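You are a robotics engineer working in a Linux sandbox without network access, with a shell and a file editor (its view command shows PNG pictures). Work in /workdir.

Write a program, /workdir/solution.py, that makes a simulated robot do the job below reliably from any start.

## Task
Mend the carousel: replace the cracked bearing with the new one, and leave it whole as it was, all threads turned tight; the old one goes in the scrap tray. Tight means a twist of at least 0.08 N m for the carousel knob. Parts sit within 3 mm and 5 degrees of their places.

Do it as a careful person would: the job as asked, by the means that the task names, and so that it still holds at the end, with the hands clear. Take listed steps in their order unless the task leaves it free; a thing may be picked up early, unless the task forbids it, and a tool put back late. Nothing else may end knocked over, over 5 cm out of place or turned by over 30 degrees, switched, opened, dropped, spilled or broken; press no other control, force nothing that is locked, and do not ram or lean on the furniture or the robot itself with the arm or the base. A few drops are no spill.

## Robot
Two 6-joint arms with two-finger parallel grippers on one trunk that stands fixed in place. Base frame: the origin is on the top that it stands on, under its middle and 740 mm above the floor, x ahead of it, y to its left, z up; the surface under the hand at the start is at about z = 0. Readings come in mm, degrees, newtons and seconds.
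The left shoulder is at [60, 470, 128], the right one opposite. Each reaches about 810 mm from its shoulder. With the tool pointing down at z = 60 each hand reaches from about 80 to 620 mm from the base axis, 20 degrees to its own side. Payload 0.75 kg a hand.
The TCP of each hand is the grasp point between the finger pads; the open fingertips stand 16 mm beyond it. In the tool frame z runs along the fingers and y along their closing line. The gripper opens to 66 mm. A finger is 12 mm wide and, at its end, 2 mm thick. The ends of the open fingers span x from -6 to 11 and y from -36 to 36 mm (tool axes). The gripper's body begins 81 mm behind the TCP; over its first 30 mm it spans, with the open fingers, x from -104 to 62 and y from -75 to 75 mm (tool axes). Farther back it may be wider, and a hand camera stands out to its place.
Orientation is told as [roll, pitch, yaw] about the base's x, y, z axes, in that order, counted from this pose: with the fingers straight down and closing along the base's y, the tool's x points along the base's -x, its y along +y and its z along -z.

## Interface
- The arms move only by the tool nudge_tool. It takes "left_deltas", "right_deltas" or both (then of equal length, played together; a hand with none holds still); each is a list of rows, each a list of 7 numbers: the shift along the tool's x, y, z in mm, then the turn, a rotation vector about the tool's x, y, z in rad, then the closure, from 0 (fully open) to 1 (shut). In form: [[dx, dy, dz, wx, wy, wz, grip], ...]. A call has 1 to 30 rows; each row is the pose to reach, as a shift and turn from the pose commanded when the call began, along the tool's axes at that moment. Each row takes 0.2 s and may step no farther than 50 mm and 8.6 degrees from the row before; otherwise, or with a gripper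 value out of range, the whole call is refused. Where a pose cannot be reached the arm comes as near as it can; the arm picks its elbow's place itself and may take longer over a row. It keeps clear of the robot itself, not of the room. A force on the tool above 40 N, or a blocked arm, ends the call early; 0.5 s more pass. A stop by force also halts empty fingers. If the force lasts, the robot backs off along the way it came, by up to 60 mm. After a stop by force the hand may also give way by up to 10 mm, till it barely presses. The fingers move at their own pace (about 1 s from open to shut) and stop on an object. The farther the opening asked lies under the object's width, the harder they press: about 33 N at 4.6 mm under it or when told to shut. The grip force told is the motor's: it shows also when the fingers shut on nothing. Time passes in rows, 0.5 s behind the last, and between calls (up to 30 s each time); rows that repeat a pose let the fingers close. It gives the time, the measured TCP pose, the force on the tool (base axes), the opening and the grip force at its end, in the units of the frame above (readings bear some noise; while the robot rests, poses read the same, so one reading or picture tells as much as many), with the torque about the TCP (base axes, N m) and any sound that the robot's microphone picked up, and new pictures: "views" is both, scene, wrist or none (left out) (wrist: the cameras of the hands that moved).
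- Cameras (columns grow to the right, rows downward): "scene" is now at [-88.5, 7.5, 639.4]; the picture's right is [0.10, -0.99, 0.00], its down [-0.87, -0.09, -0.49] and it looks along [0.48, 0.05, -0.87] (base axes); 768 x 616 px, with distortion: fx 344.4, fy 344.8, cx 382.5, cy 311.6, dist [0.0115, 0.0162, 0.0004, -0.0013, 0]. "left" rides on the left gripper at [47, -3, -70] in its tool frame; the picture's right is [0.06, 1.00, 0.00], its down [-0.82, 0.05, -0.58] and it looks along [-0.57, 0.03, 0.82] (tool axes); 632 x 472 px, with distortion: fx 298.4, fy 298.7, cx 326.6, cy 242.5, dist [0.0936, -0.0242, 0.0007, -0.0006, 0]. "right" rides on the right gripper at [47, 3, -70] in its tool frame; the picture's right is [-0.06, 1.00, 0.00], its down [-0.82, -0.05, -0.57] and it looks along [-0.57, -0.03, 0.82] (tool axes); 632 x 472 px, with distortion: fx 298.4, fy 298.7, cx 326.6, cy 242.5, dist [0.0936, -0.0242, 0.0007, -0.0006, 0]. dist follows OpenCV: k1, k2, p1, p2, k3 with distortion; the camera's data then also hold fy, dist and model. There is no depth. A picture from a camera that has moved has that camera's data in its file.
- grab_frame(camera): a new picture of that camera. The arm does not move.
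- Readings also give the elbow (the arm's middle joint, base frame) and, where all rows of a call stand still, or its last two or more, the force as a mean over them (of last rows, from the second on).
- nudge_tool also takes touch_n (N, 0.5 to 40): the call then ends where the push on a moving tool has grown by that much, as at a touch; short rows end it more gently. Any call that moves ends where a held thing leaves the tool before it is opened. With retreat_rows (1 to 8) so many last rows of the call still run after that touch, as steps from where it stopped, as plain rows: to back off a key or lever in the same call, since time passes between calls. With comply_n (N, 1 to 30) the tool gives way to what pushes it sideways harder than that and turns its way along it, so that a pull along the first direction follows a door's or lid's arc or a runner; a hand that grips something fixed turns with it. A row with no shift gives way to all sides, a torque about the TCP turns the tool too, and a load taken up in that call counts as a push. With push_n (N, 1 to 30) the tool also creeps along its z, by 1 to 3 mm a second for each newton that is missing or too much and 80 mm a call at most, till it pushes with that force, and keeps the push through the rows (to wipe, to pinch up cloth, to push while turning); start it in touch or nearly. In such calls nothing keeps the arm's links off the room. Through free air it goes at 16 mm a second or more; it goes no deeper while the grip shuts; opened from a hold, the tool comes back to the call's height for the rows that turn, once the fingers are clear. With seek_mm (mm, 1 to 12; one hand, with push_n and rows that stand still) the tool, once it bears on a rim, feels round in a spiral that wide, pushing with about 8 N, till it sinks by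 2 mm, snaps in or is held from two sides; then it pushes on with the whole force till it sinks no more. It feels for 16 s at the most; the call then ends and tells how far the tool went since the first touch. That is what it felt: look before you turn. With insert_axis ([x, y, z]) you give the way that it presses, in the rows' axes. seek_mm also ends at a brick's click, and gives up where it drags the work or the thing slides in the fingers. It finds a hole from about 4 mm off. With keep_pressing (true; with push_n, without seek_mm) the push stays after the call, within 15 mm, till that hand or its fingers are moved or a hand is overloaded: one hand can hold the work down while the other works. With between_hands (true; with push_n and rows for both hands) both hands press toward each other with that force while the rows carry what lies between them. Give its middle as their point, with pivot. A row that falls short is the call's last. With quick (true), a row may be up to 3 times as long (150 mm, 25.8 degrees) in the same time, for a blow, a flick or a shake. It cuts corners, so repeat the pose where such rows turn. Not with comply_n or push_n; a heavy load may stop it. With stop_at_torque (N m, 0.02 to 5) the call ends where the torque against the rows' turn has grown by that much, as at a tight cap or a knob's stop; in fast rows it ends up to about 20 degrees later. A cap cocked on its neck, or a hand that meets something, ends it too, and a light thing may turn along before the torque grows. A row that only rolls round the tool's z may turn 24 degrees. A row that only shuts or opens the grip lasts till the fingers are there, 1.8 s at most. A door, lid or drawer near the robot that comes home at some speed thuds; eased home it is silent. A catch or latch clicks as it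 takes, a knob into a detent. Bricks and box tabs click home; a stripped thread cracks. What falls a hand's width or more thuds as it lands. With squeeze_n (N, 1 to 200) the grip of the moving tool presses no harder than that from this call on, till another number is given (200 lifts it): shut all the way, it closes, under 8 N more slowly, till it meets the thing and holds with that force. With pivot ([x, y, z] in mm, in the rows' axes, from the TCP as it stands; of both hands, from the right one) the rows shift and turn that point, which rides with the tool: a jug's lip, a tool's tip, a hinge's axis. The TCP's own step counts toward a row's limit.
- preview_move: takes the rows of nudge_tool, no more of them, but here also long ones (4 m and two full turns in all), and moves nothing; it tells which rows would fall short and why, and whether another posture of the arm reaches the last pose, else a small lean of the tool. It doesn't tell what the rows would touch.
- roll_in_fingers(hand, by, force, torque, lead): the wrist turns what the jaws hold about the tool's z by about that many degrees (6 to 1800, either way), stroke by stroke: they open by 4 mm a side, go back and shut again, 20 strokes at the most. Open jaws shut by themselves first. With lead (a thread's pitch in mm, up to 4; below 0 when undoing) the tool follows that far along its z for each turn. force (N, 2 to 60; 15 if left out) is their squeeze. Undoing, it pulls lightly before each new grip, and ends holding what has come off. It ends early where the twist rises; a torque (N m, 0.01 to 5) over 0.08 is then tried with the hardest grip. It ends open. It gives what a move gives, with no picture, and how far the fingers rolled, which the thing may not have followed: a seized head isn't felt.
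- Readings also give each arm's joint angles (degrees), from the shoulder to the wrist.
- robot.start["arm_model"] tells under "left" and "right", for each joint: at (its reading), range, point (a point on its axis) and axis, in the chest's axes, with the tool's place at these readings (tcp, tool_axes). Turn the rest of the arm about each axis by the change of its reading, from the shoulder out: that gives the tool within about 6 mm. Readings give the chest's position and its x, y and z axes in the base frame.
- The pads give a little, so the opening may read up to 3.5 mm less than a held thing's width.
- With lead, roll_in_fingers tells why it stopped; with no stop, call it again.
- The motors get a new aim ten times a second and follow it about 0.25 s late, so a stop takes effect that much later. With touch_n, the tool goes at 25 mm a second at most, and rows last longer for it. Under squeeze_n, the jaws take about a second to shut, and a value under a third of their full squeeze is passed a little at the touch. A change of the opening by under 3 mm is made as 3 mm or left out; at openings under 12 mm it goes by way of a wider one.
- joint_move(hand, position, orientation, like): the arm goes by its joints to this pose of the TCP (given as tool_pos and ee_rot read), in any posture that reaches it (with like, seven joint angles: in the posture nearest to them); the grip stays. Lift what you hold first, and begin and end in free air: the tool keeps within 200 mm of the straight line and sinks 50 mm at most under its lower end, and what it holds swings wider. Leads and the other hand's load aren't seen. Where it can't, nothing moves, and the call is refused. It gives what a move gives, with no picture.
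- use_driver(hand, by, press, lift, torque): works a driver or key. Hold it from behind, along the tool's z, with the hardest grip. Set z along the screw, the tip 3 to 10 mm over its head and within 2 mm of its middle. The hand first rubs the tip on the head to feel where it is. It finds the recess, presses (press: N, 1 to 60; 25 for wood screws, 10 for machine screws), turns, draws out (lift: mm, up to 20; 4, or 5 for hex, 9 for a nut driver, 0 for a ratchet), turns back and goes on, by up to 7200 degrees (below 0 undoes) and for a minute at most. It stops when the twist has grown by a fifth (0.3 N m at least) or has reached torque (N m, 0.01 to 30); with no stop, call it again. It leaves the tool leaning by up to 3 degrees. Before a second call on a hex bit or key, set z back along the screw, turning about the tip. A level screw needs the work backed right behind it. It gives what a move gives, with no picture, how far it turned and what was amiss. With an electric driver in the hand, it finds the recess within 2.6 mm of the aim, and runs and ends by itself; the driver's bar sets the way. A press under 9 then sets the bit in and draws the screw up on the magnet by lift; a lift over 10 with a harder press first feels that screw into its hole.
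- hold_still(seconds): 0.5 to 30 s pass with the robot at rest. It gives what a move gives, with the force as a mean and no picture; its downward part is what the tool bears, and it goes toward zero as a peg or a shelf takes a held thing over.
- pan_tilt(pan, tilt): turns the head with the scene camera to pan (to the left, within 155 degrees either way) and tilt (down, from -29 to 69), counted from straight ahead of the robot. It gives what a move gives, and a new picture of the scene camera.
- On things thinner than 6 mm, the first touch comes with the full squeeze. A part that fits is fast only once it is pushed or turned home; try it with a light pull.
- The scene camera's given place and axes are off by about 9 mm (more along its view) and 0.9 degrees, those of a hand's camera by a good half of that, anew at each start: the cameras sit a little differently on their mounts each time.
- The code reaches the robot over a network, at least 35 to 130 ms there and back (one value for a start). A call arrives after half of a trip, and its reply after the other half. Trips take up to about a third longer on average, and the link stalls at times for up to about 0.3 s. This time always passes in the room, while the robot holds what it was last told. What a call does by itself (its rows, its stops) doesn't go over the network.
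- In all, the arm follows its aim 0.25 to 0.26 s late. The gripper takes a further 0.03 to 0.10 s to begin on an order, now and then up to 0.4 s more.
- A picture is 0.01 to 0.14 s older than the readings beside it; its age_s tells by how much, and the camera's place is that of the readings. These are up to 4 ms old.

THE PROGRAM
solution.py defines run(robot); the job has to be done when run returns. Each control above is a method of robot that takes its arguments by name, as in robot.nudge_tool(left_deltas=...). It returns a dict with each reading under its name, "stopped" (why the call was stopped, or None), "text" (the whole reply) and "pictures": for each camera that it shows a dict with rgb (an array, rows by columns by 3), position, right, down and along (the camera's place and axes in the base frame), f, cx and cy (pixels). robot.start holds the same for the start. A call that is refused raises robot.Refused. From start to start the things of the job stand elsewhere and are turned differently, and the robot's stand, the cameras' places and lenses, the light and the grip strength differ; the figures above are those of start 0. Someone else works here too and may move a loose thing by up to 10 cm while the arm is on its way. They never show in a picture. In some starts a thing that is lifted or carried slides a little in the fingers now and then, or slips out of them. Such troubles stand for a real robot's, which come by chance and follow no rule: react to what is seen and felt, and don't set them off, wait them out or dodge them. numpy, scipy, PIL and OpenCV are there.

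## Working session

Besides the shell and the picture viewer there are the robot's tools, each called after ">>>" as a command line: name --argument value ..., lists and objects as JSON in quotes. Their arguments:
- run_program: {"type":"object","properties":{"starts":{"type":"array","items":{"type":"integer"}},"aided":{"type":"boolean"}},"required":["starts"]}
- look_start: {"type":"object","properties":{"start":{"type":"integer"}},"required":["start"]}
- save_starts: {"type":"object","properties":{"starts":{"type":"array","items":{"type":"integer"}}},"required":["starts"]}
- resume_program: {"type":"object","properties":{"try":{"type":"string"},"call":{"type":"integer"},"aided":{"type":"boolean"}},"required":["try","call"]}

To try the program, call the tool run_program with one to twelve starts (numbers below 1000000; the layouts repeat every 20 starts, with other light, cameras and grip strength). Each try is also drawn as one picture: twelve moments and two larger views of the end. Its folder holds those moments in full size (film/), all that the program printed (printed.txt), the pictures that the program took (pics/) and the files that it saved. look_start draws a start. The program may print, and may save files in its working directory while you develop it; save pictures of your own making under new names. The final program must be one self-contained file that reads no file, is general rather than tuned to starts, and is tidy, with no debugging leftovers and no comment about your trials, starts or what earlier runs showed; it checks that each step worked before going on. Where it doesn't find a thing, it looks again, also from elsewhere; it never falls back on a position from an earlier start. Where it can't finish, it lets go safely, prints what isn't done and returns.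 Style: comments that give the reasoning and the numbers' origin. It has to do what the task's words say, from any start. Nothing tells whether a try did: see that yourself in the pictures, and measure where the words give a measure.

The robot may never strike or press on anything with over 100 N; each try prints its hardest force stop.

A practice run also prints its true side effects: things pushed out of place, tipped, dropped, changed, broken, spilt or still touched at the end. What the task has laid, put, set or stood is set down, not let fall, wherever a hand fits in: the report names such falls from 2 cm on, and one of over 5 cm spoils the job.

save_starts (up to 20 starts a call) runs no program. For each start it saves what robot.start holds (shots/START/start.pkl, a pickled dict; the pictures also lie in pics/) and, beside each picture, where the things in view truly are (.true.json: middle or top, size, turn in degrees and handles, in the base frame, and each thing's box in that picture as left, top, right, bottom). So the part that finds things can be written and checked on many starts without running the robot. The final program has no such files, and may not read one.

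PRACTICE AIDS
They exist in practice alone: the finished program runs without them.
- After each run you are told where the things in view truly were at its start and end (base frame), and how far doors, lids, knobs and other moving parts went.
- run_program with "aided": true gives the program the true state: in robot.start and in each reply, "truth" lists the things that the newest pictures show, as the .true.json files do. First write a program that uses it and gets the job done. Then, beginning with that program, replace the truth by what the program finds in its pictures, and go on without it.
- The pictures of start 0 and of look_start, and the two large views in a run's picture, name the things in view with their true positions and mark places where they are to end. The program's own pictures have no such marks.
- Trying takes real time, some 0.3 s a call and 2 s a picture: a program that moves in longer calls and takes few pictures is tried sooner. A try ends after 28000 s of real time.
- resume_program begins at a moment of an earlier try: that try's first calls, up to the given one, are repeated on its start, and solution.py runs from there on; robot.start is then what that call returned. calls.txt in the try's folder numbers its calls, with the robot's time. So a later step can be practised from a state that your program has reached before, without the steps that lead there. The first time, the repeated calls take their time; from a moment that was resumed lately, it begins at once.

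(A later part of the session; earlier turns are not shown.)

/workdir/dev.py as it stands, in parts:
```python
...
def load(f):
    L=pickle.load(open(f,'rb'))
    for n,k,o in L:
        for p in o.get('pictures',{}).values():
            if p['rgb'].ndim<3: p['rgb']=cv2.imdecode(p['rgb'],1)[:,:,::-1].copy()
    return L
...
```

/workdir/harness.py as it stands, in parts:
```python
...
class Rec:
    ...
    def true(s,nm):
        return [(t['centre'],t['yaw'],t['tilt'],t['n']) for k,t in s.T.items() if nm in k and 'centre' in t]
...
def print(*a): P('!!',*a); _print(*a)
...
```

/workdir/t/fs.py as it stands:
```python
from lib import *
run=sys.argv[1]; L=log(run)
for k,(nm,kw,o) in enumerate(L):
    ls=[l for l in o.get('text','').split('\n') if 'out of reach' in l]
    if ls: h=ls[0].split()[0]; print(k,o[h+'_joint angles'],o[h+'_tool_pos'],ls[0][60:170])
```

```bash
cd /workdir && cat final/b_shapes.py final/c_view.py
```

```text
# ---------------------------------------------------------------- the things of the job

class Turned:
    """A round part. Its profile is a list of (radius, height) from the foot out, up and in again.

    rims: the profile's corners that show as a line even within the outline. faint: those that never do.
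    """

    def __init__(self, profile, rims=(), faint=()):
        self.profile, self.rims, self.faint = np.array(profile, float), rims, faint
        self.radius, self.height = self.profile.max(0)
        d = unit(np.diff(self.profile, axis=0))
        self.normals = np.c_[d[:, 1], -d[:, 0]]

    def contour(self, eye, spacing):
        """Points on the lines that the part shows to an eye, and the lines' directions there."""
        out, toward = max(np.hypot(eye[0], eye[1]), 1e-6), np.arctan2(eye[1], eye[0])
        found = []

        def faces_eye(k, angles):
            r, h = self.profile[k]
            return self.normals[k] @ [out * np.cos(angles) - r, np.full(len(angles), eye[2] - h)] > 0

        for k, normal in enumerate(self.normals):
            (r0, h0), (r1, h1) = self.profile[k:k + 2]
            before = self.normals[max(k - 1, 0)]
            if k not in self.faint and before[0] * normal[1] - before[1] * normal[0] > 0:
                angles = np.linspace(0, 2 * np.pi, max(16, int(2 * np.pi * r0 / spacing)), endpoint=False)
                below, above = faces_eye(k - 1, angles), faces_eye(k, angles)
                angles = toward + angles[(below | above) if k in self.rims else (below ^ above)]
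                u = np.c_[np.cos(angles), np.sin(angles), 0 * angles]
                found.append(np.c_[r0 * u + h0 * UP, np.cross(UP, u)])
            if normal[0] > 0.3:
                graze = (r0 - normal[1] / normal[0] * (eye[2] - h0)) / out
                for side in (-1, 1) if abs(graze) < 0.97 else ():
                    u = heading(toward + side * np.arccos(graze))
                    found.append(line_points(r0 * u + h0 * UP, r1 * u + h1 * UP, spacing))
        return np.vstack(found)

    def hides(self, eye, points):
        """For each point, whether the part stands between it and the eye."""
        reach = np.linalg.norm(points - eye, axis=1)
        ray = (points - eye) / reach[:, None]
        rise = ray[:, 2] + 1e-9
        a, b, c = (ray[:, :2] ** 2).sum(1), ray[:, :2] @ eye[:2], eye[:2] @ eye[:2]
        hidden = np.zeros(len(points), bool)
        profile = self.profile - [0.05, 0]  # shrunk by a hair, so that the part does not hide its own outline
        for (r0, h0), (r1, h1) in zip(profile, profile[1:]):
            if h0 == h1:
                t = (h0 - eye[2]) / rise
                rr = a * t * t + 2 * b * t + c
                hidden |= (t > 0) & (t < reach - 1.5) & (rr >= min(r0, r1) ** 2) & (rr <= max(r0, r1) ** 2)
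                continue
            slope = (r1 - r0) / (h1 - h0)
            g, m = r0 + slope * (eye[2] - h0), slope * rise
            qa, qb = a - m * m + 1e-12, b - g * m
            root = qb * qb - qa * (c - g * g)
            for side in (-1, 1):
                t = (side * np.sqrt(np.maximum(root, 0)) - qb) / qa
                h = eye[2] + t * rise
                hidden |= (root > 0) & (t > 0) & (t < reach - 1.5) & (h >= min(h0, h1)) & (h <= max(h0, h1))
        return hidden

    def distance(self, points):
        """From each point to the part's surface."""
        arms = np.c_[np.hypot(points[:, 0], points[:, 1]), points[:, 2]][:, None] - self.profile[:-1]
        steps = np.diff(self.profile, axis=0)
        along = np.clip((arms * steps).sum(2) / (steps * steps).sum(1), 0, 1)
        return np.linalg.norm(arms - along[..., None] * steps, axis=2).min(1)

    def depth(self, up):
        """How far the part reaches down under its foot, if this direction of its own is up."""
        return (self.profile @ [np.hypot(up[0], up[1]), -up[2]]).max()


class Edges:
    """A thing that is known by straight edges: (from, to, the side that it shows to, or zeros for all)."""

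    def __init__(self, edges):
        self.edges = np.array(edges, float)
        self.radius = np.linalg.norm(self.edges[:, :2, :2], axis=2).max()
        self.height = self.edges[:, :2, 2].max()

    def contour(self, eye, spacing):
        return np.vstack([line_points(a, b, spacing) for a, b, side in self.edges if side @ (eye - a) >= 0])

    def hides(self, eye, points):
        return np.zeros(len(points), bool)


class Tray(Edges):
    """An open box. Its rim is rounded, so only the edge that is farther from the eye shows, and no corner."""

    def __init__(self, length, width, height, wall, corner):
        self.half, self.wall, edges = np.array([length, width]) / 2, wall, []
        for out, far, half in ((X, length, width), (-X, length, width), (Y, width, length), (-Y, width, length)):
            outer, along = out * far / 2 + height * UP, np.cross(UP, out) * (half / 2 - corner)
            edges += [(middle - along, middle + along, side) for middle, side in ((outer, -out), (outer - wall * out, out))]
        super().__init__(edges)

    def outside(self, points):
        return (abs(points[..., :2]) - self.half).max(-1)

    def distance(self, points):
        return np.maximum(abs(self.outside(points) + self.wall / 2) - self.wall / 2, points[:, 2] - self.height)


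def line_points(a, b, spacing):
    n = int(norm(b - a) / spacing + 0.5)
    return np.c_[a + np.outer((np.arange(n) + 0.5) / max(n, 1), b - a), np.tile(unit(b - a), (n, 1))]


def ring(radius, height):
    return Turned([(BORE, 0), (radius, 0), (radius, height), (BORE, height), (BORE, 0)], rims=(2, 3))


def fingertips(opening):
    """The outline of both fingers' ends as the hand's camera sees it, in the tool's frame."""
    corners = np.array([(12.3, 6.2, 0.6), (9.15, 0, 15.6), (-1.35, 0, 15.6), (-4.35, 0, -1.4)]) + Y * opening / 2
    return Edges([(a * [1, side, 1], b * [1, side, 1], 0 * UP) for a, b in zip(corners, corners[1:]) for side in (-1, 1)])


# All sizes in mm, as measured in close pictures of the parts.
BORE = 4.6
BASE = Turned([(0, 0), (74.8, 0), (74.4, 24.3), (73.7, 24.9), (13, 24.9), (13, 32), (4, 32), (4, 147.4), (2.9, 148.4),
               (2.9, 156.8), (1.8, 158), (0, 158)], rims=(5,), faint=(1, 7, 9))
BEARING = ring(17.9, 16)
DISH = Turned([(BORE, 0), (18, 0), (63, 2.95), (66.05, 12), (62.5, 12), (58, 5), (12.6, 4), (12.6, 30), (BORE, 30), (BORE, 0)],
              rims=(2, 3, 4, 7, 8))
SPACER = ring(8.9, 34)
DISC = Turned([(BORE, 0), (56.5, 0.5), (56.5, 3.6), (13, 3.6), (13, 24), (BORE, 24), (BORE, 0)], rims=(1, 2, 4, 5))
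COLLAR = ring(13.9, 12)
KNOB = Turned([(3, 0), (7.95, 0), (7.95, 10.2), (13.4, 11.85), (13.4, 21.9), (9.25, 26), (0, 26)])
TRAY = Tray(120, 90, 29, wall=4, corner=9)
PADS = np.array([3.9, 0, 10])  # where a part is gripped, in the tool's frame: near the fingertips' middle


class Thing:
    """colour: as Survey tells it. stands: whether it is known to stand or lie free, at its pose."""

    def __init__(self, name, shape, colour):
        self.name, self.shape, self.colour = name, shape, np.array(colour)
        self.pose, self.stands = None, False

    def stack(self):
        return [(self.shape, 0)]

    def bodies(self):
        return [(shape, self.pose.raised(height)) for shape, height in self.stack()]


class Carousel(Thing):
    """parts: what is on its spindle, from the bottom up, each with the height of its foot."""

    def __init__(self, parts, colour):
        super().__init__("carousel", BASE, colour)
        self.parts = {part: part.seat for part in parts}

    def stack(self):
        return [(BASE, 0)] + [(part.shape, height) for part, height in self.parts.items()]

    def floors(self):
        """(radius, height) of the surfaces on which a fallen part can come to rest."""
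        plates = {BASE: 24.9, DISH: 4.5, DISC: 3.6}
        return [(shape.radius, height + plates[shape]) for shape, height in self.stack() if shape in plates]


class Part(Thing):
    """seat: the height of its foot on the carousel. It is gripped grip mm above its foot, where the jaws read
    width mm, with the fingers tilted so far that the spindle's top stays short of the gripper's body.
    leans: the angles at which it can lie after a fall. It is then gripped at its waist."""

    def __init__(self, name, shape, colour, seat, grip, width, tilt, leans=(90,), waist=None):
        super().__init__(name, shape, colour)
        self.seat, self.grip, self.width, self.tilt, self.leans = seat, grip, width, tilt, leans
        self.waist, R = waist or shape.height / 2, upright_in_tool(tilt)
        self.held = Pose((PADS if tilt else PADS * UP) - grip * R[:, 2], R)  # to be rolled, it lies on the tool's own axis
        self.arm = None  # the arm that takes it off the spindle and puts it on
        self.side = None  # the bearing of the hand that has set it down
        self.tries = []  # the tool's axes at the tries to pick it up that have failed

    def rests(self, place):
        """The poses in which it can rest with its middle over this place."""
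        poses = [Pose(place)]
        for lean in self.leans:
            for azimuth in np.radians(np.arange(0, 360 if lean < 180 else 1, 15)):
                R = turn(azimuth * UP) @ turn(np.radians(lean) * Y)
                poses.append(Pose(place + self.shape.depth(R[2]) * UP - level(R[:, 2]) * self.shape.height / 2, R))
        return poses


# ---------------------------------------------------------------- seeing

class View:
    """A picture and the pose of its camera (axes: right, down, along)."""

    def __init__(self, picture):
        self.rgb = np.ascontiguousarray(picture["rgb"][:, :, :3])
        axes = nearest_rotation([picture["right"], picture["down"], picture["along"]])
        self.camera = Pose(picture["position"], axes.T)
        self.focal = np.array([picture["f"], picture.get("fy", picture["f"])], float)
        self.centre = np.array([picture["cx"], picture["cy"]], float)
        self.dist = np.array(picture.get("dist", np.zeros(5)), float)
        # The lens blurs light, not grey values: only in linear light does an edge keep its place.
        self.light = cv2.GaussianBlur((self.rgb.astype(np.float32) / 255) ** 2.2, (0, 0), 0.7)
        self.free = np.zeros(self.rgb.shape[:2], np.uint8)  # 1 where the robot is not in the way
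        self.free[4:-4, 4:-4] = 1
        self.maps = []

    def project(self, points):
        c = self.camera.into(points)
        x, y = np.moveaxis(np.clip(c[..., :2] / np.maximum(c[..., 2:], 1), -30, 30), -1, 0)
        k1, k2, p1, p2, k3 = self.dist
        r2 = np.minimum(x * x + y * y, 2.5)  # the lens's formula holds only as far as the corners
        gain = 1 + r2 * (k1 + r2 * (k2 + r2 * k3))
        return self.centre + self.focal * np.stack([x * gain + 2 * p1 * x * y + p2 * (r2 + 2 * x * x),
                                                    y * gain + 2 * p2 * x * y + p1 * (r2 + 2 * y * y)], -1)

    def at_height(self, pixels, z):
        matrix = np.array([[self.focal[0], 0, self.centre[0]], [0, self.focal[1], self.centre[1]], [0, 0, 1]])
        xy = cv2.undistortPoints(np.asarray(pixels, float).reshape(-1, 1, 2), matrix, self.dist).reshape(-1, 2)
        rays = np.c_[xy, np.ones(len(xy))] @ self.camera.R.T
        return self.camera.p + rays * ((z - self.camera.p[2]) / np.minimum(rays[:, 2:], -1e-3))

    def sample(self, image, pixels, how=cv2.INTER_LINEAR):
        return cv2.remap(image, np.ascontiguousarray(pixels, np.float32), None, how, borderMode=cv2.BORDER_REPLICATE)

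    def shows(self, points):
        return self.sample(self.free, self.project(points)[:, None], cv2.INTER_NEAREST)[:, 0] > 0

    def covered_by(self, points, margin):
        """The pixels that a convex body of these points covers, with a margin of so many more."""
        mask, points = np.zeros_like(self.free), points[self.camera.into(points)[:, 2] > 8]
        if len(points):
            hull = cv2.convexHull(np.round(self.project(points)).astype(np.int32))
            cv2.fillConvexPoly(mask, hull, 1)
            cv2.polylines(mask, [hull], True, 1, 2 * margin)
        return mask > 0

    def edges(self, pixels, normals, reach):
        """The likeliest edge within reach of each pixel along its normal: its offset and its contrast."""
        steps = np.arange(-reach - 1.5, reach + 1.6, 0.5)
        along = np.c_[normals[:, 1], -normals[:, 0]][:, None]
        line = pixels[:, None] + steps[:, None] * normals[:, None]
        light = sum(self.sample(self.light, line + s * along) for s in (-1, 0, 1)) / 3
        slope = np.linalg.norm(light[:, 2:] - light[:, :-2], axis=2)
        left, mid, right = slope[:, :-2], slope[:, 1:-1], slope[:, 2:]
        # Grain grows with the root of the light, so that is what a slope is measured against.
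        contrast = 100 * mid / np.sqrt(light[:, 2:-2].mean(2) + 0.01) * ((mid > left) & (mid >= right))
        offset = steps[2:-2] + 0.25 * (left - right) / np.minimum(left - 2 * mid + right, -1e-9)
        best = (np.minimum(contrast, 15) * np.exp(-(steps[2:-2] / reach) ** 2)).argmax(1)
        rows = np.arange(len(best))
        return np.clip(offset[rows, best], -reach, reach), contrast[rows, best]

    def match(self, pixels, normals, reach):
        """For every shift within reach, the share of an outline that then lies on edges running its way."""
        pad = 250
        if not self.maps:
            grey = cv2.GaussianBlur(np.sqrt(self.light + 0.01), (0, 0), 0.7)
            gx, gy = cv2.Sobel(grey, -1, 1, 0), cv2.Sobel(grey, -1, 0, 1)
            slopes = [np.linalg.norm(gx * np.cos(a) + gy * np.sin(a), axis=2) for a in np.arange(8) * np.pi / 8]
            for k in range(8):
                # Strong edges count no more than clear ones; what is hidden counts a little.
                m = cv2.GaussianBlur(np.clip((slopes[k] - slopes[k - 4]) / 0.15, 0, 1).astype(np.float32), (0, 0), 0.8)
                self.maps.append(np.pad(np.where(self.free > 0, m, 0.25), pad, constant_values=0.25))
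        ways = np.round(np.arctan2(normals[:, 1], normals[:, 0]) * 8 / np.pi).astype(int) % 8
        corners, size = np.round(pixels).astype(int) + pad - reach, 2 * reach + 1
        return sum(self.maps[k][y:y + size, x:x + size] for (x, y), k in zip(corners, ways)) / len(ways)


class Fit:
    """Lays the outline of shapes that share one axis on the edges in a picture.

    stack: (shape, height of its foot). pose: a guess. spread: the covariance of that guess.
    others: (shape, pose) of what may stand in front. The results are pose, quality (the share of the
    outline that lies on edges), score (the same with clear edges counting more, to choose between guesses)
    and weight (the inverse covariance that the picture alone gives).
    """

    def __init__(self, view, stack, pose, spread, others=()):
        self.view, self.stack, self.pose, self.others = view, stack, pose, list(others)
        self.prior, self.moved = np.linalg.inv(spread), np.zeros(6)
        self.weight, self.quality, self.score = np.zeros((6, 6)), 0.0, 0.0
        self.search(spread)
        for reach in (5, 4, 3, 2, 2):
            self.refine(reach)
        self.spread = np.linalg.inv(self.weight + self.prior)

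    def outline(self):
        """The visible points of the outline, about three pixels apart, their pixels and normals."""
        view, eye = self.view, self.view.camera.p
        bodies = [(shape, self.pose.raised(h)) for shape, h in self.stack]
        rows = []
        for shape, pose in bodies:
            contour = shape.contour(pose.into(eye), 3 * norm(pose.raised(shape.height / 2).p - eye) / view.focal[0])
            rows.append(np.c_[pose.out_of(contour[:, :3]), contour[:, 3:] @ pose.R.T])
        rows = np.vstack(rows)
        rows = rows[view.shows(rows[:, :3])]
        for shape, pose in bodies + self.others:
            rows = rows[~shape.hides(pose.into(eye), pose.into(rows[:, :3]))]
        pixels = view.project(rows[:, :3])
        along = unit(view.project(rows[:, :3] + 0.1 * rows[:, 3:]) - pixels)
        return rows[:, :3], pixels, np.c_[-along[:, 1], along[:, 0]]

    def slopes(self, points):
        """How the points' pixels change with a shift and with a turn about the foot."""
        pixels = self.view.project(points)
        shift = np.stack([self.view.project(points + 0.01 * e) - pixels for e in np.eye(3)], -1) / 0.01
        return np.concatenate([shift, np.cross((points - self.pose.p)[:, None], shift)], -1)

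    def move(self, change):
        self.pose = self.pose.moved(change)
        self.moved += change

    def search(self, spread):
        """Tries all likely shifts and sizes of the outline in the picture, and moves to the best."""
        points, pixels, normals = self.outline()
        if len(points) < 15:
            return
        slopes = self.slopes(points)
        scatter = slopes.mean(0) @ spread @ slopes.mean(0).T + 4 * np.eye(2)
        reach = int(min(3 * np.sqrt(scatter.diagonal().max()), 120))
        shifts = np.stack(np.meshgrid(*[np.arange(-reach, reach + 1)] * 2), -1)
        unlikely = np.einsum("ijk,kl,ijl->ij", shifts, np.linalg.inv(scatter), shifts)
        sight, arms = points.mean(0) - self.view.camera.p, pixels - pixels.mean(0)
        size = min(np.sqrt(sight @ spread[:3, :3] @ sight) / (sight @ sight), 0.12)
        best = (-np.inf, 0 * arms)
        for s in np.linspace(-2, 2, 2 * min(int(size * np.linalg.norm(arms, axis=1).mean()), 6) + 3):
            score = self.view.match(pixels + arms * s * size, normals, reach) - 0.01 * (unlikely + s * s)
            if score.max() > best[0]:
                best = (score.max(), arms * s * size + shifts.reshape(-1, 2)[score.argmax()])
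        J = slopes.reshape(-1, 6)
        self.move(np.linalg.solve(J.T @ J / len(points) + self.prior, J.T @ best[1].ravel() / len(points)))

    def refine(self, reach):
        points, pixels, normals = self.outline()
        self.quality = self.score = 0.0
        if len(points) < 15:
            return
        offset, contrast = self.view.edges(pixels, normals, reach)
        J = np.einsum("ni,nij->nj", normals, self.slopes(points))
        change = np.zeros(6)
        for _ in range(5):
            # Neighbouring points err alike, so each counts as if it were off by a whole pixel.
            trust = np.clip((contrast - 1) / 5, 0, 1) / (1 + ((offset - J @ change) / (0.3 * reach)) ** 2) ** 2
            self.weight = J.T @ (J * trust[:, None])
            change = np.linalg.solve(self.weight + self.prior, J.T @ (trust * offset) - self.prior @ self.moved)
        self.move(change)
        on_edge = (abs(offset - J @ change) < 0.8) & (contrast > 2.5)
        self.quality, self.score = on_edge.mean(), (on_edge * np.minimum(contrast / 10, 1)).mean()


def best_fit(view, stack, guess, spread, others=(), good=0.7):
    """A fit tries shifts and sizes, but only small leans, and may catch on wrong edges. While it ends poorly,
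    it starts again from leaning guesses, and then from where the best has ended."""
    best = Fit(view, stack, guess, spread, others)
    variances, axes = np.linalg.eigh(spread[3:, 3:])
    leans = [sign * 1.3 * np.sqrt(v) * axis for v, axis in zip(variances, axes.T) for sign in (-1, 1)]
    leans = [lean for lean in leans if norm(np.cross(lean, guess.axis)) > np.radians(1.5)]
    for _ in range(3):
        middle = Pose(guess.raised(stack[-1][1] / 2 + stack[-1][0].height / 2).p)
        for lean in [0 * UP] + leans:
            if best.quality < good:
                leaning = middle.moved(np.r_[0, 0, 0, lean]) @ middle.inverse() @ guess
                best = max(best, Fit(view, stack, leaning, spread, others), key=lambda fit: fit.quality)
        guess = best.pose
    return best
```

```bash
cd /workdir && cat harness.py exp/e18.py exp/none.py t/lib.py t/sum.py
```

```text
# ======== dev harness ========
import sys as _sys, pickle as _pickle, traceback as _tb, os as _os
_sys.path.insert(0,'/workdir')
import dev as _dev
_print=print; _log=open('dev.txt','w'); _R=[None]; _fits=[]
def P(*a):
    _print(_R[0].n if _R[0] else 0,*a,file=_log); _log.flush()
class Rec:
    def __init__(s,robot,run=None,upto=0,replay=True):
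        s.r=robot; s.old=_dev.load(f'/workdir/runs/{run}/log.pkl')[:upto+1] if run else [('start',{},robot.start)]
        s.log=s.old[:1] if replay else list(s.old); s.start=s.old[0][2]; s.last=s.log[-1][2]; s.Refused=robot.Refused; s.T={}; _R[0]=s
        for s.n,l in enumerate(s.log): s.note(l[2])
    def note(s,o):
        for t in o.get('truth',[]) or []:
            t['n']=s.n; s.T[t['name']]=t
    def __getattr__(s,n):
        f=getattr(s.r,n)
        def g(**k):
            o=s.old[s.n+1][2] if s.n+1<len(s.old) else f(**k); s.log.append((n,k,_small(o))); s.n+=1; s.note(o)
            if 'left_tool_pos' in o: s.last=o
            if o.get('stopped'): P('   [stop]',o['stopped'])
            for ln in o.get('text','').split('\n'):
                if 'sound' in ln.lower() or 'heard' in ln.lower(): P('   [snd]',ln)
            return o
        return g
    def true(s,nm):
        return [(t['centre'],t['yaw'],t['tilt'],t['n']) for k,t in s.T.items() if nm in k and 'centre' in t]
    def save(s,name='log.pkl'):
        _pickle.dump([(n,k,_small(o)) for n,k,o in s.log],open(name,'wb'))
def _small(o):
    return dict(o,pictures={c:dict(p,rgb=cv2.imencode('.png',p['rgb'][:,:,::-1])[1] if p['rgb'].ndim==3 else p['rgb']) for c,p in o.get('pictures',{}).items()})
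def _wrap(cls,name,after=None,before=None):
    if not hasattr(cls,name): return
    f=getattr(cls,name)
    def g(self,*a,**k):
        b=before(self,*a,**k) if before else None
        r=f(self,*a,**k)
        if after: after(self,r,b,*a,**k)
        return r
    setattr(cls,name,g)
def _lean(ax): return np.degrees(ax[:2])
def _fit_done(f,r,b,view,stack,pose,spread,others=()):
    f.guess=pose; _fits[:]=[g for g in _fits[-25:] if g.view is f.view]+[f]
_wrap(Fit,'__init__',_fit_done)
def _keep(f,tag):
    _os.makedirs('fits',exist_ok=True)
    cv2.imwrite(f'fits/{_R[0].n:04d}_{tag}.jpg',_dev.label(_dev.overlay(f.view,[f],2,flip=f.view.rgb.shape[1]<700),f'{_R[0].n} {tag} q={f.quality:.2f}'),[1,85])
def _tr(nm): return _R[0].true('base' if nm=='carousel' else nm)
def _F(a): return np.array(_R[0].last[a.hand+'_ft_force'])
def _refit(j,r,b,arm,thing,*a):
    f=r or _fits[-1]; P('  sight',arm.hand[0],thing.name,f'q={f.quality:.2f}',f.pose.p,'d',f.pose.p-f.guess.p,'lean',_lean(f.pose.axis),_tr(thing.name)); _keep(f,thing.name.split()[-1])
_wrap(Job,'refit',_refit)
def _recog(j,f,b,arm,part,place):
    P('  recog',arm.hand[0],part.name,f'q={f.quality:.2f} s={f.score:.2f} col={unlike_in_fit(f,part) if f.quality else 9:.1f}',f.pose.raised(part.shape.height/2).p,'at',place,'lean',round(f.pose.leaning()),_tr(part.name)); _keep(f,'recog')
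_wrap(Job,'recognise',_recog)
_wrap(Job,'roomiest',lambda j,r,b,o,op,but:P('  room',r[0] and r[0].hand[0],round(r[2],1),r[0] and np.round(np.degrees(r[1])),r[0] and 'tilt %.0f'%(180-r[0].forward(r[1]).leaning())))
_wrap(Survey,'places',lambda s,r,b,part,*x:P('  places',part.name,[p.round().tolist() for p in r],_tr(part.name)))
_hold=Job.check_hold
def check_hold(self,arm,*a,**k):
    del _fits[:]; part,held=arm.load
    try: return _hold(self,arm,*a,**k)
    finally:
        P('  hold',part.name,'w',arm.opening,'q',np.round([f.quality for f in _fits],2),'in',held.p-part.held.p,'d',arm.load[1].p-held.p,round(float(np.degrees(held.way_to_axis(arm.load[1])[4])),1),'at',(arm.tool@arm.load[1]).p,_tr(part.name))
        if _fits: _keep(max(_fits,key=lambda f:f.quality),'hold')
Job.check_hold=check_hold
_wrap(Job,'shows_on_spindle',lambda j,r,b,part,h:(P('  height',part.name,r,round(j.carousel.pose.into(_fits[-1].pose.p)[2],1),f'q={_fits[-1].quality:.2f}',_tr(part.name)),_keep(_fits[-1],'height')))
_wrap(Survey,'find',lambda s,r,b,thing,*x:(P('  find',thing.name,r and (round(r.quality,2),r.pose.p,r.pose.axis),_tr(thing.name)),r and _keep(r,'find')))
def _settled(a,r,n,end,held=TCP,within=0): 
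    m=(a.tool@held).way_to_axis(a.forward(end)@held); P('  settle',_R[0].n-n,m[:3],np.degrees(m[3:]),'q',np.round(np.degrees(a.read)))
_wrap(Arm,'settle',_settled,lambda *a,**k:_R[0].n)
_wrap(Arm,'lower',lambda a,r,b,target,held,*x,**k:P('  lower',r and round(r,1),'rel',target.into((a.tool@held).p),'at',(a.tool@held).p,'aim',(a.forward(a.aim)@held).p,'F',_F(a)))
_wrap(Arm,'roll_to',lambda a,r,b,d,*x,**k:P('  roll',round(d),r,'w',a.opening,a.tool.p,'twist',round(a.twist,2),'F',_F(a),_tr('knob')))
_wrap(Job,'comes_off',lambda j,r,z,a,*x:P('  comes_off',r,round(a.tool.p[2]-z,1)),lambda j,a,*x:a.tool.p[2])
_wrap(Job,'break_loose',lambda j,r,n,a:P('  loose at',2+2*(_R[0].n-n-1)),lambda *a:_R[0].n)
_wrap(Calibration,'add',lambda c,r,b,eye,view,fit:(P('  cal',getattr(eye,'hand','head'),f'q={fit.quality:.2f}',r.p,'cost',round(c.result.cost,1),np.degrees(eye.offsets) if hasattr(eye,'offsets') else eye.errors,_tr('carousel')),_keep(fit,'cal')))
class _Pk(_pickle.Pickler):
    def persistent_id(s,o): return 'robot' if isinstance(o,Rec) else next((k for k in ('BASE','BEARING','DISH','SPACER','DISC','COLLAR','KNOB','TRAY') if o is globals()[k]),None)
    def reducer_override(s,o):
        if type(o).__name__ in ('Job','Arm','Head','Pose','Thing','Part','Carousel'): return _dev.make,(type(o).__name__,),o.__dict__
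        return NotImplemented
class _Up(_pickle.Unpickler):
    def persistent_load(s,k): return _R[0] if k=='robot' else globals()[k]
def snap(j):
    _os.makedirs('snap',exist_ok=True); _Pk(open(f'snap/{_R[0].n}.pkl','wb')).dump(j)
def resume(robot,run,n):
    r=Rec(robot,run,n,False); _dev.G=globals(); return r,_Up(open(f'/workdir/runs/{run}/snap/{n}.pkl','rb')).load()
for _n in ('lay_aside','put_on','tighten','clear_hands','hold_down','inspect','fetch'): _wrap(Job,_n,None,lambda j,*a,**k:snap(j))
_wrap(Arm,'go',lambda a,r,b,end,step=0,free=True:None if free else P('      go',a.forward(a.aim).p,'lag',a.tool.p-a.forward(a.aim).p,'F',_F(a)))
def brief(a):
    o=_R[0].last; h=a.hand; return f"tool {a.tool.p} aim {a.forward(a.aim).p} r {o[h+'_ee_rot']} F {o[h+'_ft_force']} T {o[h+'_ft_torque']} w {a.opening}"
for _n in ('pull_off','pick_up','set_down','scrap','put_on','start_thread','tighten','clear_hands','put_back','locate','inspect','hold_down','fetch','look_for','back_on_spindle'):
    _wrap(Job,_n,None,lambda j,*a,_n=_n,**k:P('==',_n,*[x.name for x in a if isinstance(x,Thing)],f"t={_R[0].last['t']:.0f}"))
_wrap(Job,'free_spot',lambda j,r,b,arm,part,*tilt:P('  spot',part.name,r))
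_wrap(Job,'sway_in',lambda j,r,n,a:P('  sway',r,_R[0].n-n),lambda j,a:_R[0].n)
def print(*a): P('!!',*a); _print(*a)
_run=run
def run(robot):
    r=Rec(robot)
    try: _run(r)
    except Exception: P(_tb.format_exc()[-900:])
    finally: r.save()
def go_on(robot,name,n,prep=None):
    """resumes the real run loop from a snapshot"""
    global Job
    r,j=resume(robot,name,n); J=Job
    try:
        if prep: prep(r,j)
        class _J:
            def __new__(c,robot): return j
        ch,ts=j.clear_hands,j.take_stock; first=[1]
        j.clear_hands=lambda:None if first else ch()
        j.take_stock=lambda:(first.pop(),j.__dict__.pop('clear_hands'),j.__dict__.pop('take_stock')) if first else ts()
        _run.__globals__['Job']=_J; _Pk.job=J; _run(r)
    except Exception: P(_tb.format_exc()[-900:])
    finally: r.save()
_inj={'rows':None}
_send=Arm.send
def send(a,rows,**k):
    """injects a slip after _inj['rows'] rows of carrying"""
    if _inj['rows'] is None or a.load is None or a.closure<0.99 or k: return _send(a,rows,**k)
    n=_inj['rows']; _inj['rows']-=len(rows)
    if n>=len(rows): return _send(a,rows,**k)
    _inj['rows']=None; rows=list(rows)+[rows[-1]]*3; op=float(max(0,1-(a.opening+14)/66)); part,held=a.load
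    a.take(a.robot.nudge_tool(**{a.hand+'_deltas':[[*map(float,r),1.0 if i<n else op] for i,r in enumerate(rows[:min(n+4,30)])]}))
    P('!! injected slip',part.name,'near',(a.tool@held).p)
    a.take(a.robot.nudge_tool(**{a.hand+'_deltas':[[0,0,0,0,0,0,1.0]]}))
    a.take(a.robot.joint_move(hand=a.hand,position=_R[0].last[a.hand+'_tool_pos'],orientation=_R[0].last[a.hand+'_ee_rot']))
    a.aim,a.sent,a.way=a.joints,a.read.copy(),np.zeros(6)
    raise Trouble('the held thing left the tool (injected)')
Arm.send=send


_plan={}
def _tv(j,arm,end):
    if arm.load and _inj['rows'] is None and arm.closure>0.99:
        part=arm.load[0]; back=norm(level(arm.forward(end).p-j.carousel.pose.p))<60; k=(part.name,back)
        if k in _plan: _inj['rows']=_plan.pop(k); P('  plan',k,_inj['rows'])
_wrap(Job,'travel',None,_tv)
_wrap(Job,'let_go',None,lambda *a:_inj.update(rows=None))
_wrap(Job,'slide_down',None,lambda *a:_inj.update(rows=None))
_run0=run
def run(robot):
    s=robot.start; rng=np.random.default_rng(int(abs(s['left_tool_pos'][0]*10+s['right_tool_pos'][1]*1000)))
    ks=[(n,b) for n in ('carousel knob','spacer sleeve','walnut collar','earring disc','ring dish') for b in (False,True)]+[('new bearing',True),('cracked bearing',False)]
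    w=np.array([3,3,2,2,1,1,1,1,1,1,2,2.])
    for i in rng.choice(len(ks),4,replace=False,p=w/w.sum()): _plan[ks[i]]=int(rng.integers(1,24))
    _run0(robot)

# offline: rebuild job state and views from a logged run
from dev import *
import dev,os
exec(src())
dev.G=globals()
class _Up(pickle.Unpickler):
    def persistent_load(s,k): return None if k=='robot' else globals()[k]
_logs={}
def log(run):
    if run not in _logs: _logs.clear(); _logs[run]=pickle.load(open(f'/workdir/runs/{run}/log.pkl','rb'))
    return _logs[run]
def state(run,n):
    ks=sorted(int(f[:-4]) for f in os.listdir(f'/workdir/runs/{run}/snap')); k=max([x for x in ks if x<=n and x>0] or [ks[1]])
    j=_Up(open(f'/workdir/runs/{run}/snap/{k}.pkl','rb')).load()
    if not hasattr(j,'parts'):
        class R: start=dict(log(run)[0][2],pictures={c:dict(p,rgb=np.zeros((9,9,3),np.uint8)) for c,p in log(run)[0][2]['pictures'].items()})
        m=Job(R); m.head,m.arms=j.head,j.arms; new={t.name:t for t in m.parts+[m.tray,m.carousel]}
        for t in j.things: new[t.name].pose,new[t.name].stands=t.pose,t.pose is not None
        m.carousel.parts={new[p.name]:h for p,h in j.carousel.parts.items()}; m.clearance=j.clearance; j=m
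        for a in j.arms: a.load=None
        if j.tray.pose is not None and j.carousel.pose is not None: j.share_out()
    return j
def truth(run,n):
    T={}
    for _,_,o in log(run)[:n+1]:
        for t in o.get('truth',[]) or []: T[t['name']]=t
    return T
def view_at(run,n,j=None):
    j=j or state(run,n); o=log(run)[n][2]; (c,p),=o['pictures'].items()
    p=dict(p,rgb=cv2.imdecode(p['rgb'],1)[:,:,::-1].copy()); o=dict(o,pictures={c:p})
    if c=='scene':
        v=View(p); v.camera=j.head.camera_with(j.head.errors,v.camera); return j,j.head,v
    a=j.arms[c=='right']; a.take(o); a.send=lambda *x,**k:o; v=a.look(); return j,a,v
def col(v,f,part):
    S=Survey(v); m=v.covered_by(f.outline()[0],1)&(v.free>0)
    return (float(np.median(S.unlike(part)[m])),np.median(S.tints[m],0)) if m.any() else (99,0*UP)
import sys,glob,re,numpy as np
for d in sorted(glob.glob(f'runs/{sys.argv[1]}*')):
    L=open(d+'/dev.txt').read().split('\n'); g=lambda pat:[float(m.group(1)) for l in L for m in [re.search(pat,l)] if m]
    cal=g(r' cal .*q=([\d.]+)'); si=g(r' sight .*q=([\d.]+)'); h=g(r' height .*q=([\d.]+)'); ho=[max(map(float,m.group(1).split())) for l in L for m in [re.search(r' hold .* q \[([\d. ]+)\]',l)] if m]
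    tw=g(r' roll .*twist ([-\d.]+)')
    print(d[5:],'calls',L[-2].split()[0],'min q cal',min(cal,default=0),'sight',sorted(si)[:2],'height',sorted(h)[:2],'hold',sorted(ho)[:2],'loose',g(r'loose at (\d+)'),'sways',sum(' sway ' in l for l in L),'twist',tw[-3:])
    for l in L:
        if ('!!' in l and 'is mended' not in l) or ('[stop]' in l and 'torque grew' not in l) or '[snd]' in l or 'Error' in l or 'sway False' in l: print('     ',l[:170])
```

View /workdir/start0/pics/000_scene.png

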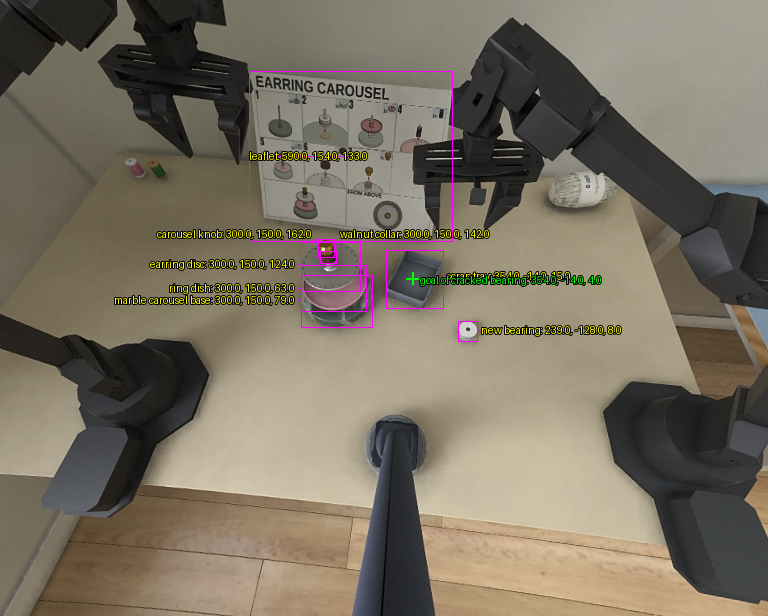

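```bash
cd /workdir && ls runs | tail -30; ls runs/030_start55; cat t/pics.py; grep -n "stop\|places\|room\|== " runs/030_start55/dev.txt | head -40; cat t/nb.py | head -40
```

```text
027_start21
027_start22
027_start23
027_start24
027_start25
027_start26
027_start27
027_start28
027_start29
027_start30
028_start22
028_start28
028_start39
028_start46
029_start47
029_start48
029_start49
029_start50
029_start51
029_start52
029_start53
029_start54
030_start47
030_start52
030_start53
030_start55
030_start56
030_start57
030_start58
030_start59
calls.txt
dev.txt
film
film.png
fits
log.pkl
pics
printed.txt
snap
solution.py
from dev import *
# pics.py run cols scale [x0,y0,x1,y1] calls...
run,cols,sc=sys.argv[1],int(sys.argv[2]),float(sys.argv[3]); a=sys.argv[4:]
box=[int(x) for x in a.pop(0).split(',')] if ',' in a[0] else None
L=pickle.load(open(f'runs/{run}/log.pkl','rb')); ims=[]
for i in map(int,a):
    for c,p in L[i][2]['pictures'].items():
        im=cv2.imdecode(p['rgb'],1)
        if c!='scene': im=im[::-1,::-1]
        if box: im=im[box[1]:box[3],box[0]:box[2]]
        ims.append(label(cv2.resize(im,None,fx=sc,fy=sc,interpolation=cv2.INTER_CUBIC if sc>1 else cv2.INTER_AREA),f'{i} {c}'))
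grid(ims,cols)
1:0 == clear_hands t=0
2:6 == locate carousel t=5
15:32 == back_on_spindle new bearing t=85
16:32 == locate scrap tray t=85
18:34 == look_for new bearing t=87
19:35   places new bearing [[180.0, 55.0, 0.0], [500.0, 245.0, 0.0], [425.0, 85.0, 0.0]] [([180.0, 54.0, 8.0], 144.0, 0, 35)]
20:35   room l 12.0 [74. 19. 93. -0. 67. -0.] tilt 0
22:38   room l 12.0 [27. 19. 97. -0. 50. -0.] tilt 15
23:41    [stop] stopped in row 7 (left hand): the force on the tool passed its limit at 40 N (the readings are from after the stop); the commanded pose is now the measured one
24:41 !! Trouble: the left arm was stopped: stopped in row 7 (left hand): the force on the tool passed its limit at 40 N (the readings are from after the stop); the commanded pose is now the measured one.
25:41 == clear_hands t=106
26:50 == back_on_spindle new bearing t=117
27:51 == look_for new bearing t=118
28:52   places new bearing [[130.0, 100.0, 0.0], [475.0, 190.0, 0.0], [430.0, -160.0, 0.0]] [([129.0, 98.0, 8.0], 142.0, 0, 52)]
29:52   room l 12.0 [ 79.  10. 108.  -0.  63.  -0.] tilt 0
36:58 == pull_off carousel knob t=137
37:58   room l 12.0 [53.  8. 92. -0. 81. -0.] tilt 0
102:166 == set_down t=318
103:166   room l 12.0 [ 12.  -7. 142.  -0.  45.  -0.] tilt 0
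108:170 == clear_hands t=326
109:175 == back_on_spindle carousel knob t=335
113:180 == look_for carousel knob t=346
114:181   places carousel knob [[320.0, 250.0, 0.0]] [([327.0, 245.0, 13.0], 104.0, 0, 181)]
115:181   room l 12.0 [ 40.  -7. 131.  -0.  41.  -0.] tilt 15
121:187 == pull_off walnut collar t=361
122:187   room l 12.0 [ 53.  -6. 115.  -0.  47.  -0.] tilt 25
129:199 == set_down t=378
130:199   room l 12.0 [ 22.   4. 133.  -0.  18.  -0.] tilt 25
135:203 == clear_hands t=385
136:208 == back_on_spindle walnut collar t=392
140:213 == look_for walnut collar t=403
141:214   places walnut collar [[405.0, 345.0, 0.0], [615.0, 680.0, 0.0], [275.0, -555.0, 0.0]] [([301.0, 152.0, 196.0], -90.0, 1, 200)]
142:214   room l 12.0 [ 20.   8. 110.  -0.  62.  -0.] tilt 0
147:220 == pull_off earring disc t=416
148:220   room l 12.0 [ 53.  -5. 117.  -0.  43.  -0.] tilt 25
155:233 == set_down t=436
156:233   room l 12.0 [ 28. -20. 158.  -0.  17.  -0.] tilt 25
167:249 == pull_off spacer sleeve t=457
168:249   room l 12.0 [ 53.  -3. 121.  -0.  37.  -0.] tilt 25
175:263 == set_down t=479
from lib import *
import re
for run in sys.argv[1:]:
    lines=open(f'runs/{run}/dev.txt').read().split('\n')
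    n=int(next(l for l in lines if ' spot ' in l).split()[0])
    L=log(run); k=max(i for i in range(n+1) if 'scene' in L[i][2].get('pictures',{}))
    j,h,v=view_at(run,k,state(run,n+1)); T=truth(run,k); off=np.r_[j.carousel.pose.p[:2]-T['marble carousel base']['centre'][:2],0]
    S=Survey(v); t=time.time(); f=S.find(j.tray); t=time.time()-t
    j.tray.pose=Pose(level(f.pose.p),f.pose.R); j.new.stands=False
    pl=S.places(j.new,j.carousel,j.standing())
    print(run,'tray',round(f.quality,2),level(f.pose.p-off-T['scrap tray']['centre'])[:2],round((np.degrees(np.arctan2(f.pose.R[1,0],f.pose.R[0,0]))-T['scrap tray']['yaw']+90)%180-90),f'{t:.0f}s','new',[int(norm(level(p-off-T['new bearing']['centre']))) for p in pl])
```

```bash
cd /workdir && cat > t/leaf.py <<'EOF'
import json,glob
for s in range(20):
    f=glob.glob(f'shots/{s}/pics/*scene.true.json')
    if not f: print(s,'none'); continue
    T=json.load(open(f[0])); T=T if isinstance(T,list) else T.get('things',T)
    d={t['name']:t for t in T}
    print(s,{k:(d[k].get('centre'),d[k].get('size'),d[k].get('yaw'),d[k].get('tilt')) for k in ('leaflet',) if k in d},[ (k[:6],d[k]['centre'][:2]) for k in ('marble carousel base','scrap tray','new bearing') if k in d], [k for k in d if k not in ('leaflet','marble carousel base','cracked bearing','new bearing','ring dish','spacer sleeve','earring disc','walnut collar','carousel knob','scrap tray')])
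EOF
python t/leaf.py; ./py t/pics.py 030_start55 3 0.7 35 37 38 40 52 2>&1 | tail -2
```

```text
0 {'leaflet': ([590.0, 154.0, 133.0], [420.0, 193.0, 265.0], -95.0, 0)} [('marble', [300.0, 150.0]), ('scrap ', [354.0, -14.0]), ('new be', [239.0, -128.0])] ['scrap']
1 {'leaflet': ([536.0, 149.0, 133.0], [420.0, 193.0, 265.0], -94.0, 0)} [('marble', [300.0, 100.0]), ('scrap ', [306.0, -177.0]), ('new be', [290.0, -34.0])] ['scrap']
2 {'leaflet': ([526.0, 248.0, 133.0], [420.0, 193.0, 265.0], -92.0, 0)} [('marble', [250.0, 150.0]), ('new be', [338.0, 22.0])] ['scrap', 'ball of yarn']
3 {'leaflet': ([558.0, 202.0, 133.0], [420.0, 193.0, 265.0], -83.0, 0)} [('marble', [300.0, 100.0]), ('scrap ', [446.0, -117.0]), ('new be', [273.0, -37.0])] ['scrap']
4 {'leaflet': ([448.0, 47.0, 133.0], [420.0, 193.0, 265.0], -92.0, 0)} [('marble', [200.0, 50.0]), ('scrap ', [247.0, -132.0]), ('new be', [95.0, -120.0])] ['scrap']
5 {'leaflet': ([502.0, 211.0, 133.0], [420.0, 193.0, 265.0], -99.0, 0)} [('marble', [250.0, 100.0]), ('scrap ', [344.0, -162.0]), ('new be', [230.0, -18.0])] ['scrap']
6 {'leaflet': ([564.0, 55.0, 133.0], [420.0, 193.0, 265.0], -89.0, 0)} [('marble', [250.0, 0.0]), ('scrap ', [260.0, -161.0]), ('new be', [288.0, -287.0])] ['scrap', 'thread spool']
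7 {'leaflet': ([606.0, 104.0, 133.0], [420.0, 193.0, 265.0], -89.0, 0)} [('marble', [300.0, 150.0]), ('scrap ', [330.0, -55.0]), ('new be', [220.0, -125.0])] ['scrap']
8 {'leaflet': ([518.0, 57.0, 133.0], [420.0, 193.0, 265.0], -80.0, 0)} [('marble', [250.0, 50.0]), ('scrap ', [314.0, -151.0]), ('new be', [88.0, -200.0])] ['scrap']
9 {'leaflet': ([495.0, 191.0, 133.0], [420.0, 193.0, 265.0], -88.0, 0)} [('marble', [300.0, 100.0]), ('scrap ', [129.0, -38.0]), ('new be', [276.0, -57.0])] ['scrap']
10 {'leaflet': ([471.0, 104.0, 133.0], [420.0, 193.0, 265.0], -96.0, 0)} [('marble', [250.0, 50.0]), ('scrap ', [262.0, -114.0]), ('new be', [167.0, -172.0])] ['scrap']
11 {'leaflet': ([457.0, 154.0, 133.0], [420.0, 193.0, 265.0], -94.0, 0)} [('marble', [250.0, 50.0]), ('scrap ', [188.0, -215.0]), ('new be', [183.0, -63.0])] ['scrap']
12 {'leaflet': ([556.0, 134.0, 133.0], [420.0, 193.0, 265.0], -89.0, 0)} [('marble', [250.0, 150.0]), ('new be', [201.0, -47.0])] ['scrap', 'ball of yarn']
13 {'leaflet': ([592.0, 187.0, 133.0], [420.0, 193.0, 265.0], -84.0, 0)} [('marble', [300.0, 150.0]), ('scrap ', [290.0, -26.0]), ('new be', [329.0, -138.0])] ['scrap', 'ball of yarn']
14 {'leaflet': ([538.0, -13.0, 133.0], [420.0, 193.0, 265.0], -90.0, 0)} [('marble', [300.0, 50.0]), ('scrap ', [268.0, -105.0]), ('new be', [157.0, -72.0])] ['scrap']
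15 {'leaflet': ([501.0, 28.0, 133.0], [420.0, 193.0, 265.0], -90.0, 0)} [('marble', [300.0, 150.0]), ('new be', [180.0, 54.0])] ['scrap', 'ball of yarn']
16 {'leaflet': ([417.0, 164.0, 133.0], [420.0, 193.0, 265.0], -93.0, 0)} [('marble', [150.0, 150.0]), ('new be', [144.0, -10.0])] ['scrap', 'ball of yarn']
17 {'leaflet': ([460.0, -19.0, 133.0], [420.0, 193.0, 265.0], -87.0, 0)} [('marble', [200.0, 100.0]), ('scrap ', [280.0, -106.0]), ('new be', [165.0, -66.0])] ['scrap']
18 {'leaflet': ([582.0, -41.0, 133.0], [420.0, 193.0, 265.0], -86.0, 0)} [('marble', [300.0, 50.0]), ('scrap ', [350.0, -210.0]), ('new be', [259.0, -68.0])] ['scrap']
19 {'leaflet': ([574.0, 85.0, 133.0], [420.0, 193.0, 265.0], -86.0, 0)} [('marble', [300.0, 100.0]), ('scrap ', [376.0, -130.0]), ('new be', [375.0, -28.0])] ['scrap']
```

```bash
cd /workdir && grep -n "!!\|places\|room\|== \|spot" runs/030_start56/dev.txt | tail -42 | cut -c1-190; ./py t/fs.py 030_start56 | cut -c1-250 | head -8
```

```text
276:418 == put_on new bearing t=716
277:418   room r 10.1 [ 92.  34.  94. -56.  56. 111.] tilt 45
280:423 == pick_up new bearing t=728
321:475 == put_on ring dish t=803
322:475   room l 12.0 [104. -23. 159.   2.  20.  -3.] tilt 25
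325:481 == pick_up ring dish t=820
368:538 == put_on spacer sleeve t=898
369:538   room l 12.0 [109.  -2. 138.   0.  19.  -1.] tilt 25
372:543 == pick_up spacer sleeve t=906
375:549 !! Trouble: the spacer sleeve is not where it was.
376:549 == clear_hands t=916
377:559 == back_on_spindle spacer sleeve t=932
381:564 == look_for spacer sleeve t=945
382:565   places spacer sleeve [[-35.0, 85.0, 0.0], [115.0, -85.0, 0.0], [165.0, -75.0, 0.0]] [([-29.0, 86.0, 17.0], -126.0, 0, 565)]
383:565   room l 12.0 [104.  13. 103.  -0.  64.  -0.] tilt 0
384:567 !! Trouble: the left arm fell short of a pose.
385:567 == clear_hands t=953
386:572 == back_on_spindle spacer sleeve t=962
390:577 == look_for spacer sleeve t=976
391:578   places spacer sleeve [[-35.0, 85.0, 0.0], [115.0, -85.0, 0.0], [160.0, -75.0, 0.0]] [([-29.0, 86.0, 17.0], -126.0, 0, 578)]
392:578   room l 12.0 [104.  13. 103.  -0.  64.  -0.] tilt 0
393:580 !! Trouble: the left arm fell short of a pose.
394:580 == clear_hands t=983
395:585 == back_on_spindle spacer sleeve t=993
399:590 == look_for spacer sleeve t=1006
400:591   places spacer sleeve [[-35.0, 85.0, 0.0], [165.0, -75.0, 0.0], [90.0, 365.0, 0.0]] [([-29.0, 86.0, 17.0], -126.0, 0, 591)]
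401:591   room l 12.0 [104.  13. 103.  -0.  64.  -0.] tilt 0
402:593 !! Trouble: the left arm fell short of a pose.
403:593 == clear_hands t=1014
404:598 == back_on_spindle spacer sleeve t=1024
408:603 == look_for spacer sleeve t=1037
409:604   places spacer sleeve [[-35.0, 85.0, 0.0], [115.0, -85.0, 0.0], [165.0, -75.0, 0.0]] [([-29.0, 86.0, 17.0], -126.0, 0, 604)]
410:604   room l 12.0 [104.  13. 103.  -0.  64.  -0.] tilt 0
411:606 !! Trouble: the left arm fell short of a pose.
412:606 == clear_hands t=1045
413:611 == back_on_spindle spacer sleeve t=1054
417:616 == look_for spacer sleeve t=1068
418:617   places spacer sleeve [[-35.0, 85.0, 0.0], [160.0, -75.0, 0.0], [90.0, 365.0, 0.0]] [([-29.0, 86.0, 17.0], -126.0, 0, 617)]
419:617   room l 12.0 [104.  13. 103.  -0.  64.  -0.] tilt 0
420:619 !! Trouble: the left arm fell short of a pose.
421:619 == clear_hands t=1076
422:624 !! Not done: the spacer sleeve is not on the carousel; the earring disc is not on the carousel; the walnut collar is not on the carousel; the carousel knob is not on the carousel; th
566 [101.3, 6.4, 0.0, 84.2, -3.1, 88.7, 0.5] [-7.1, 80.5, 217.5] w 26 (row 26: the arm would meet the robot's body; short by 10.0 mm and 1.0 degrees)
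567 [101.3, 6.4, 0.0, 84.1, -3.1, 88.7, 0.5] [-7.2, 80.4, 217.6] w 1 (row 1: the arm would meet the robot's body; short by 25.0 mm and 3.0 degrees)
579 [101.4, 6.3, 0.0, 84.2, -2.9, 88.7, 0.6] [-7.7, 80.8, 217.4] w 26 (row 26: the arm would meet the robot's body; short by 12.0 mm and 2.0 degrees)
580 [101.5, 6.4, 0.0, 84.0, -2.9, 88.7, 0.6] [-8.8, 80.1, 218.1] w 1 (row 1: the arm would meet the robot's body; short by 22.0 mm and 3.0 degrees)
592 [101.5, 6.3, 0.0, 84.3, -2.9, 88.6, 0.9] [-9.0, 80.7, 217.0] w 26 (row 26: the arm would meet the robot's body; short by 10.0 mm and 1.0 degrees)
593 [101.5, 6.4, 0.0, 84.3, -2.9, 88.6, 0.9] [-9.1, 80.6, 217.2] w 1 (row 1: the arm would meet the robot's body; short by 23.0 mm and 4.0 degrees)
605 [101.4, 6.1, 0.0, 84.5, -2.9, 88.4, 0.7] [-7.8, 81.3, 217.3] w 26 (row 26: the arm would meet the robot's body; short by 10.0 mm and 1.0 degrees)
606 [101.4, 6.1, 0.0, 84.5, -2.9, 88.4, 0.7] [-8.1, 81.2, 217.4] w 1 (row 1: the arm would meet the robot's body; short by 23.0 mm and 3.0 degrees)
```

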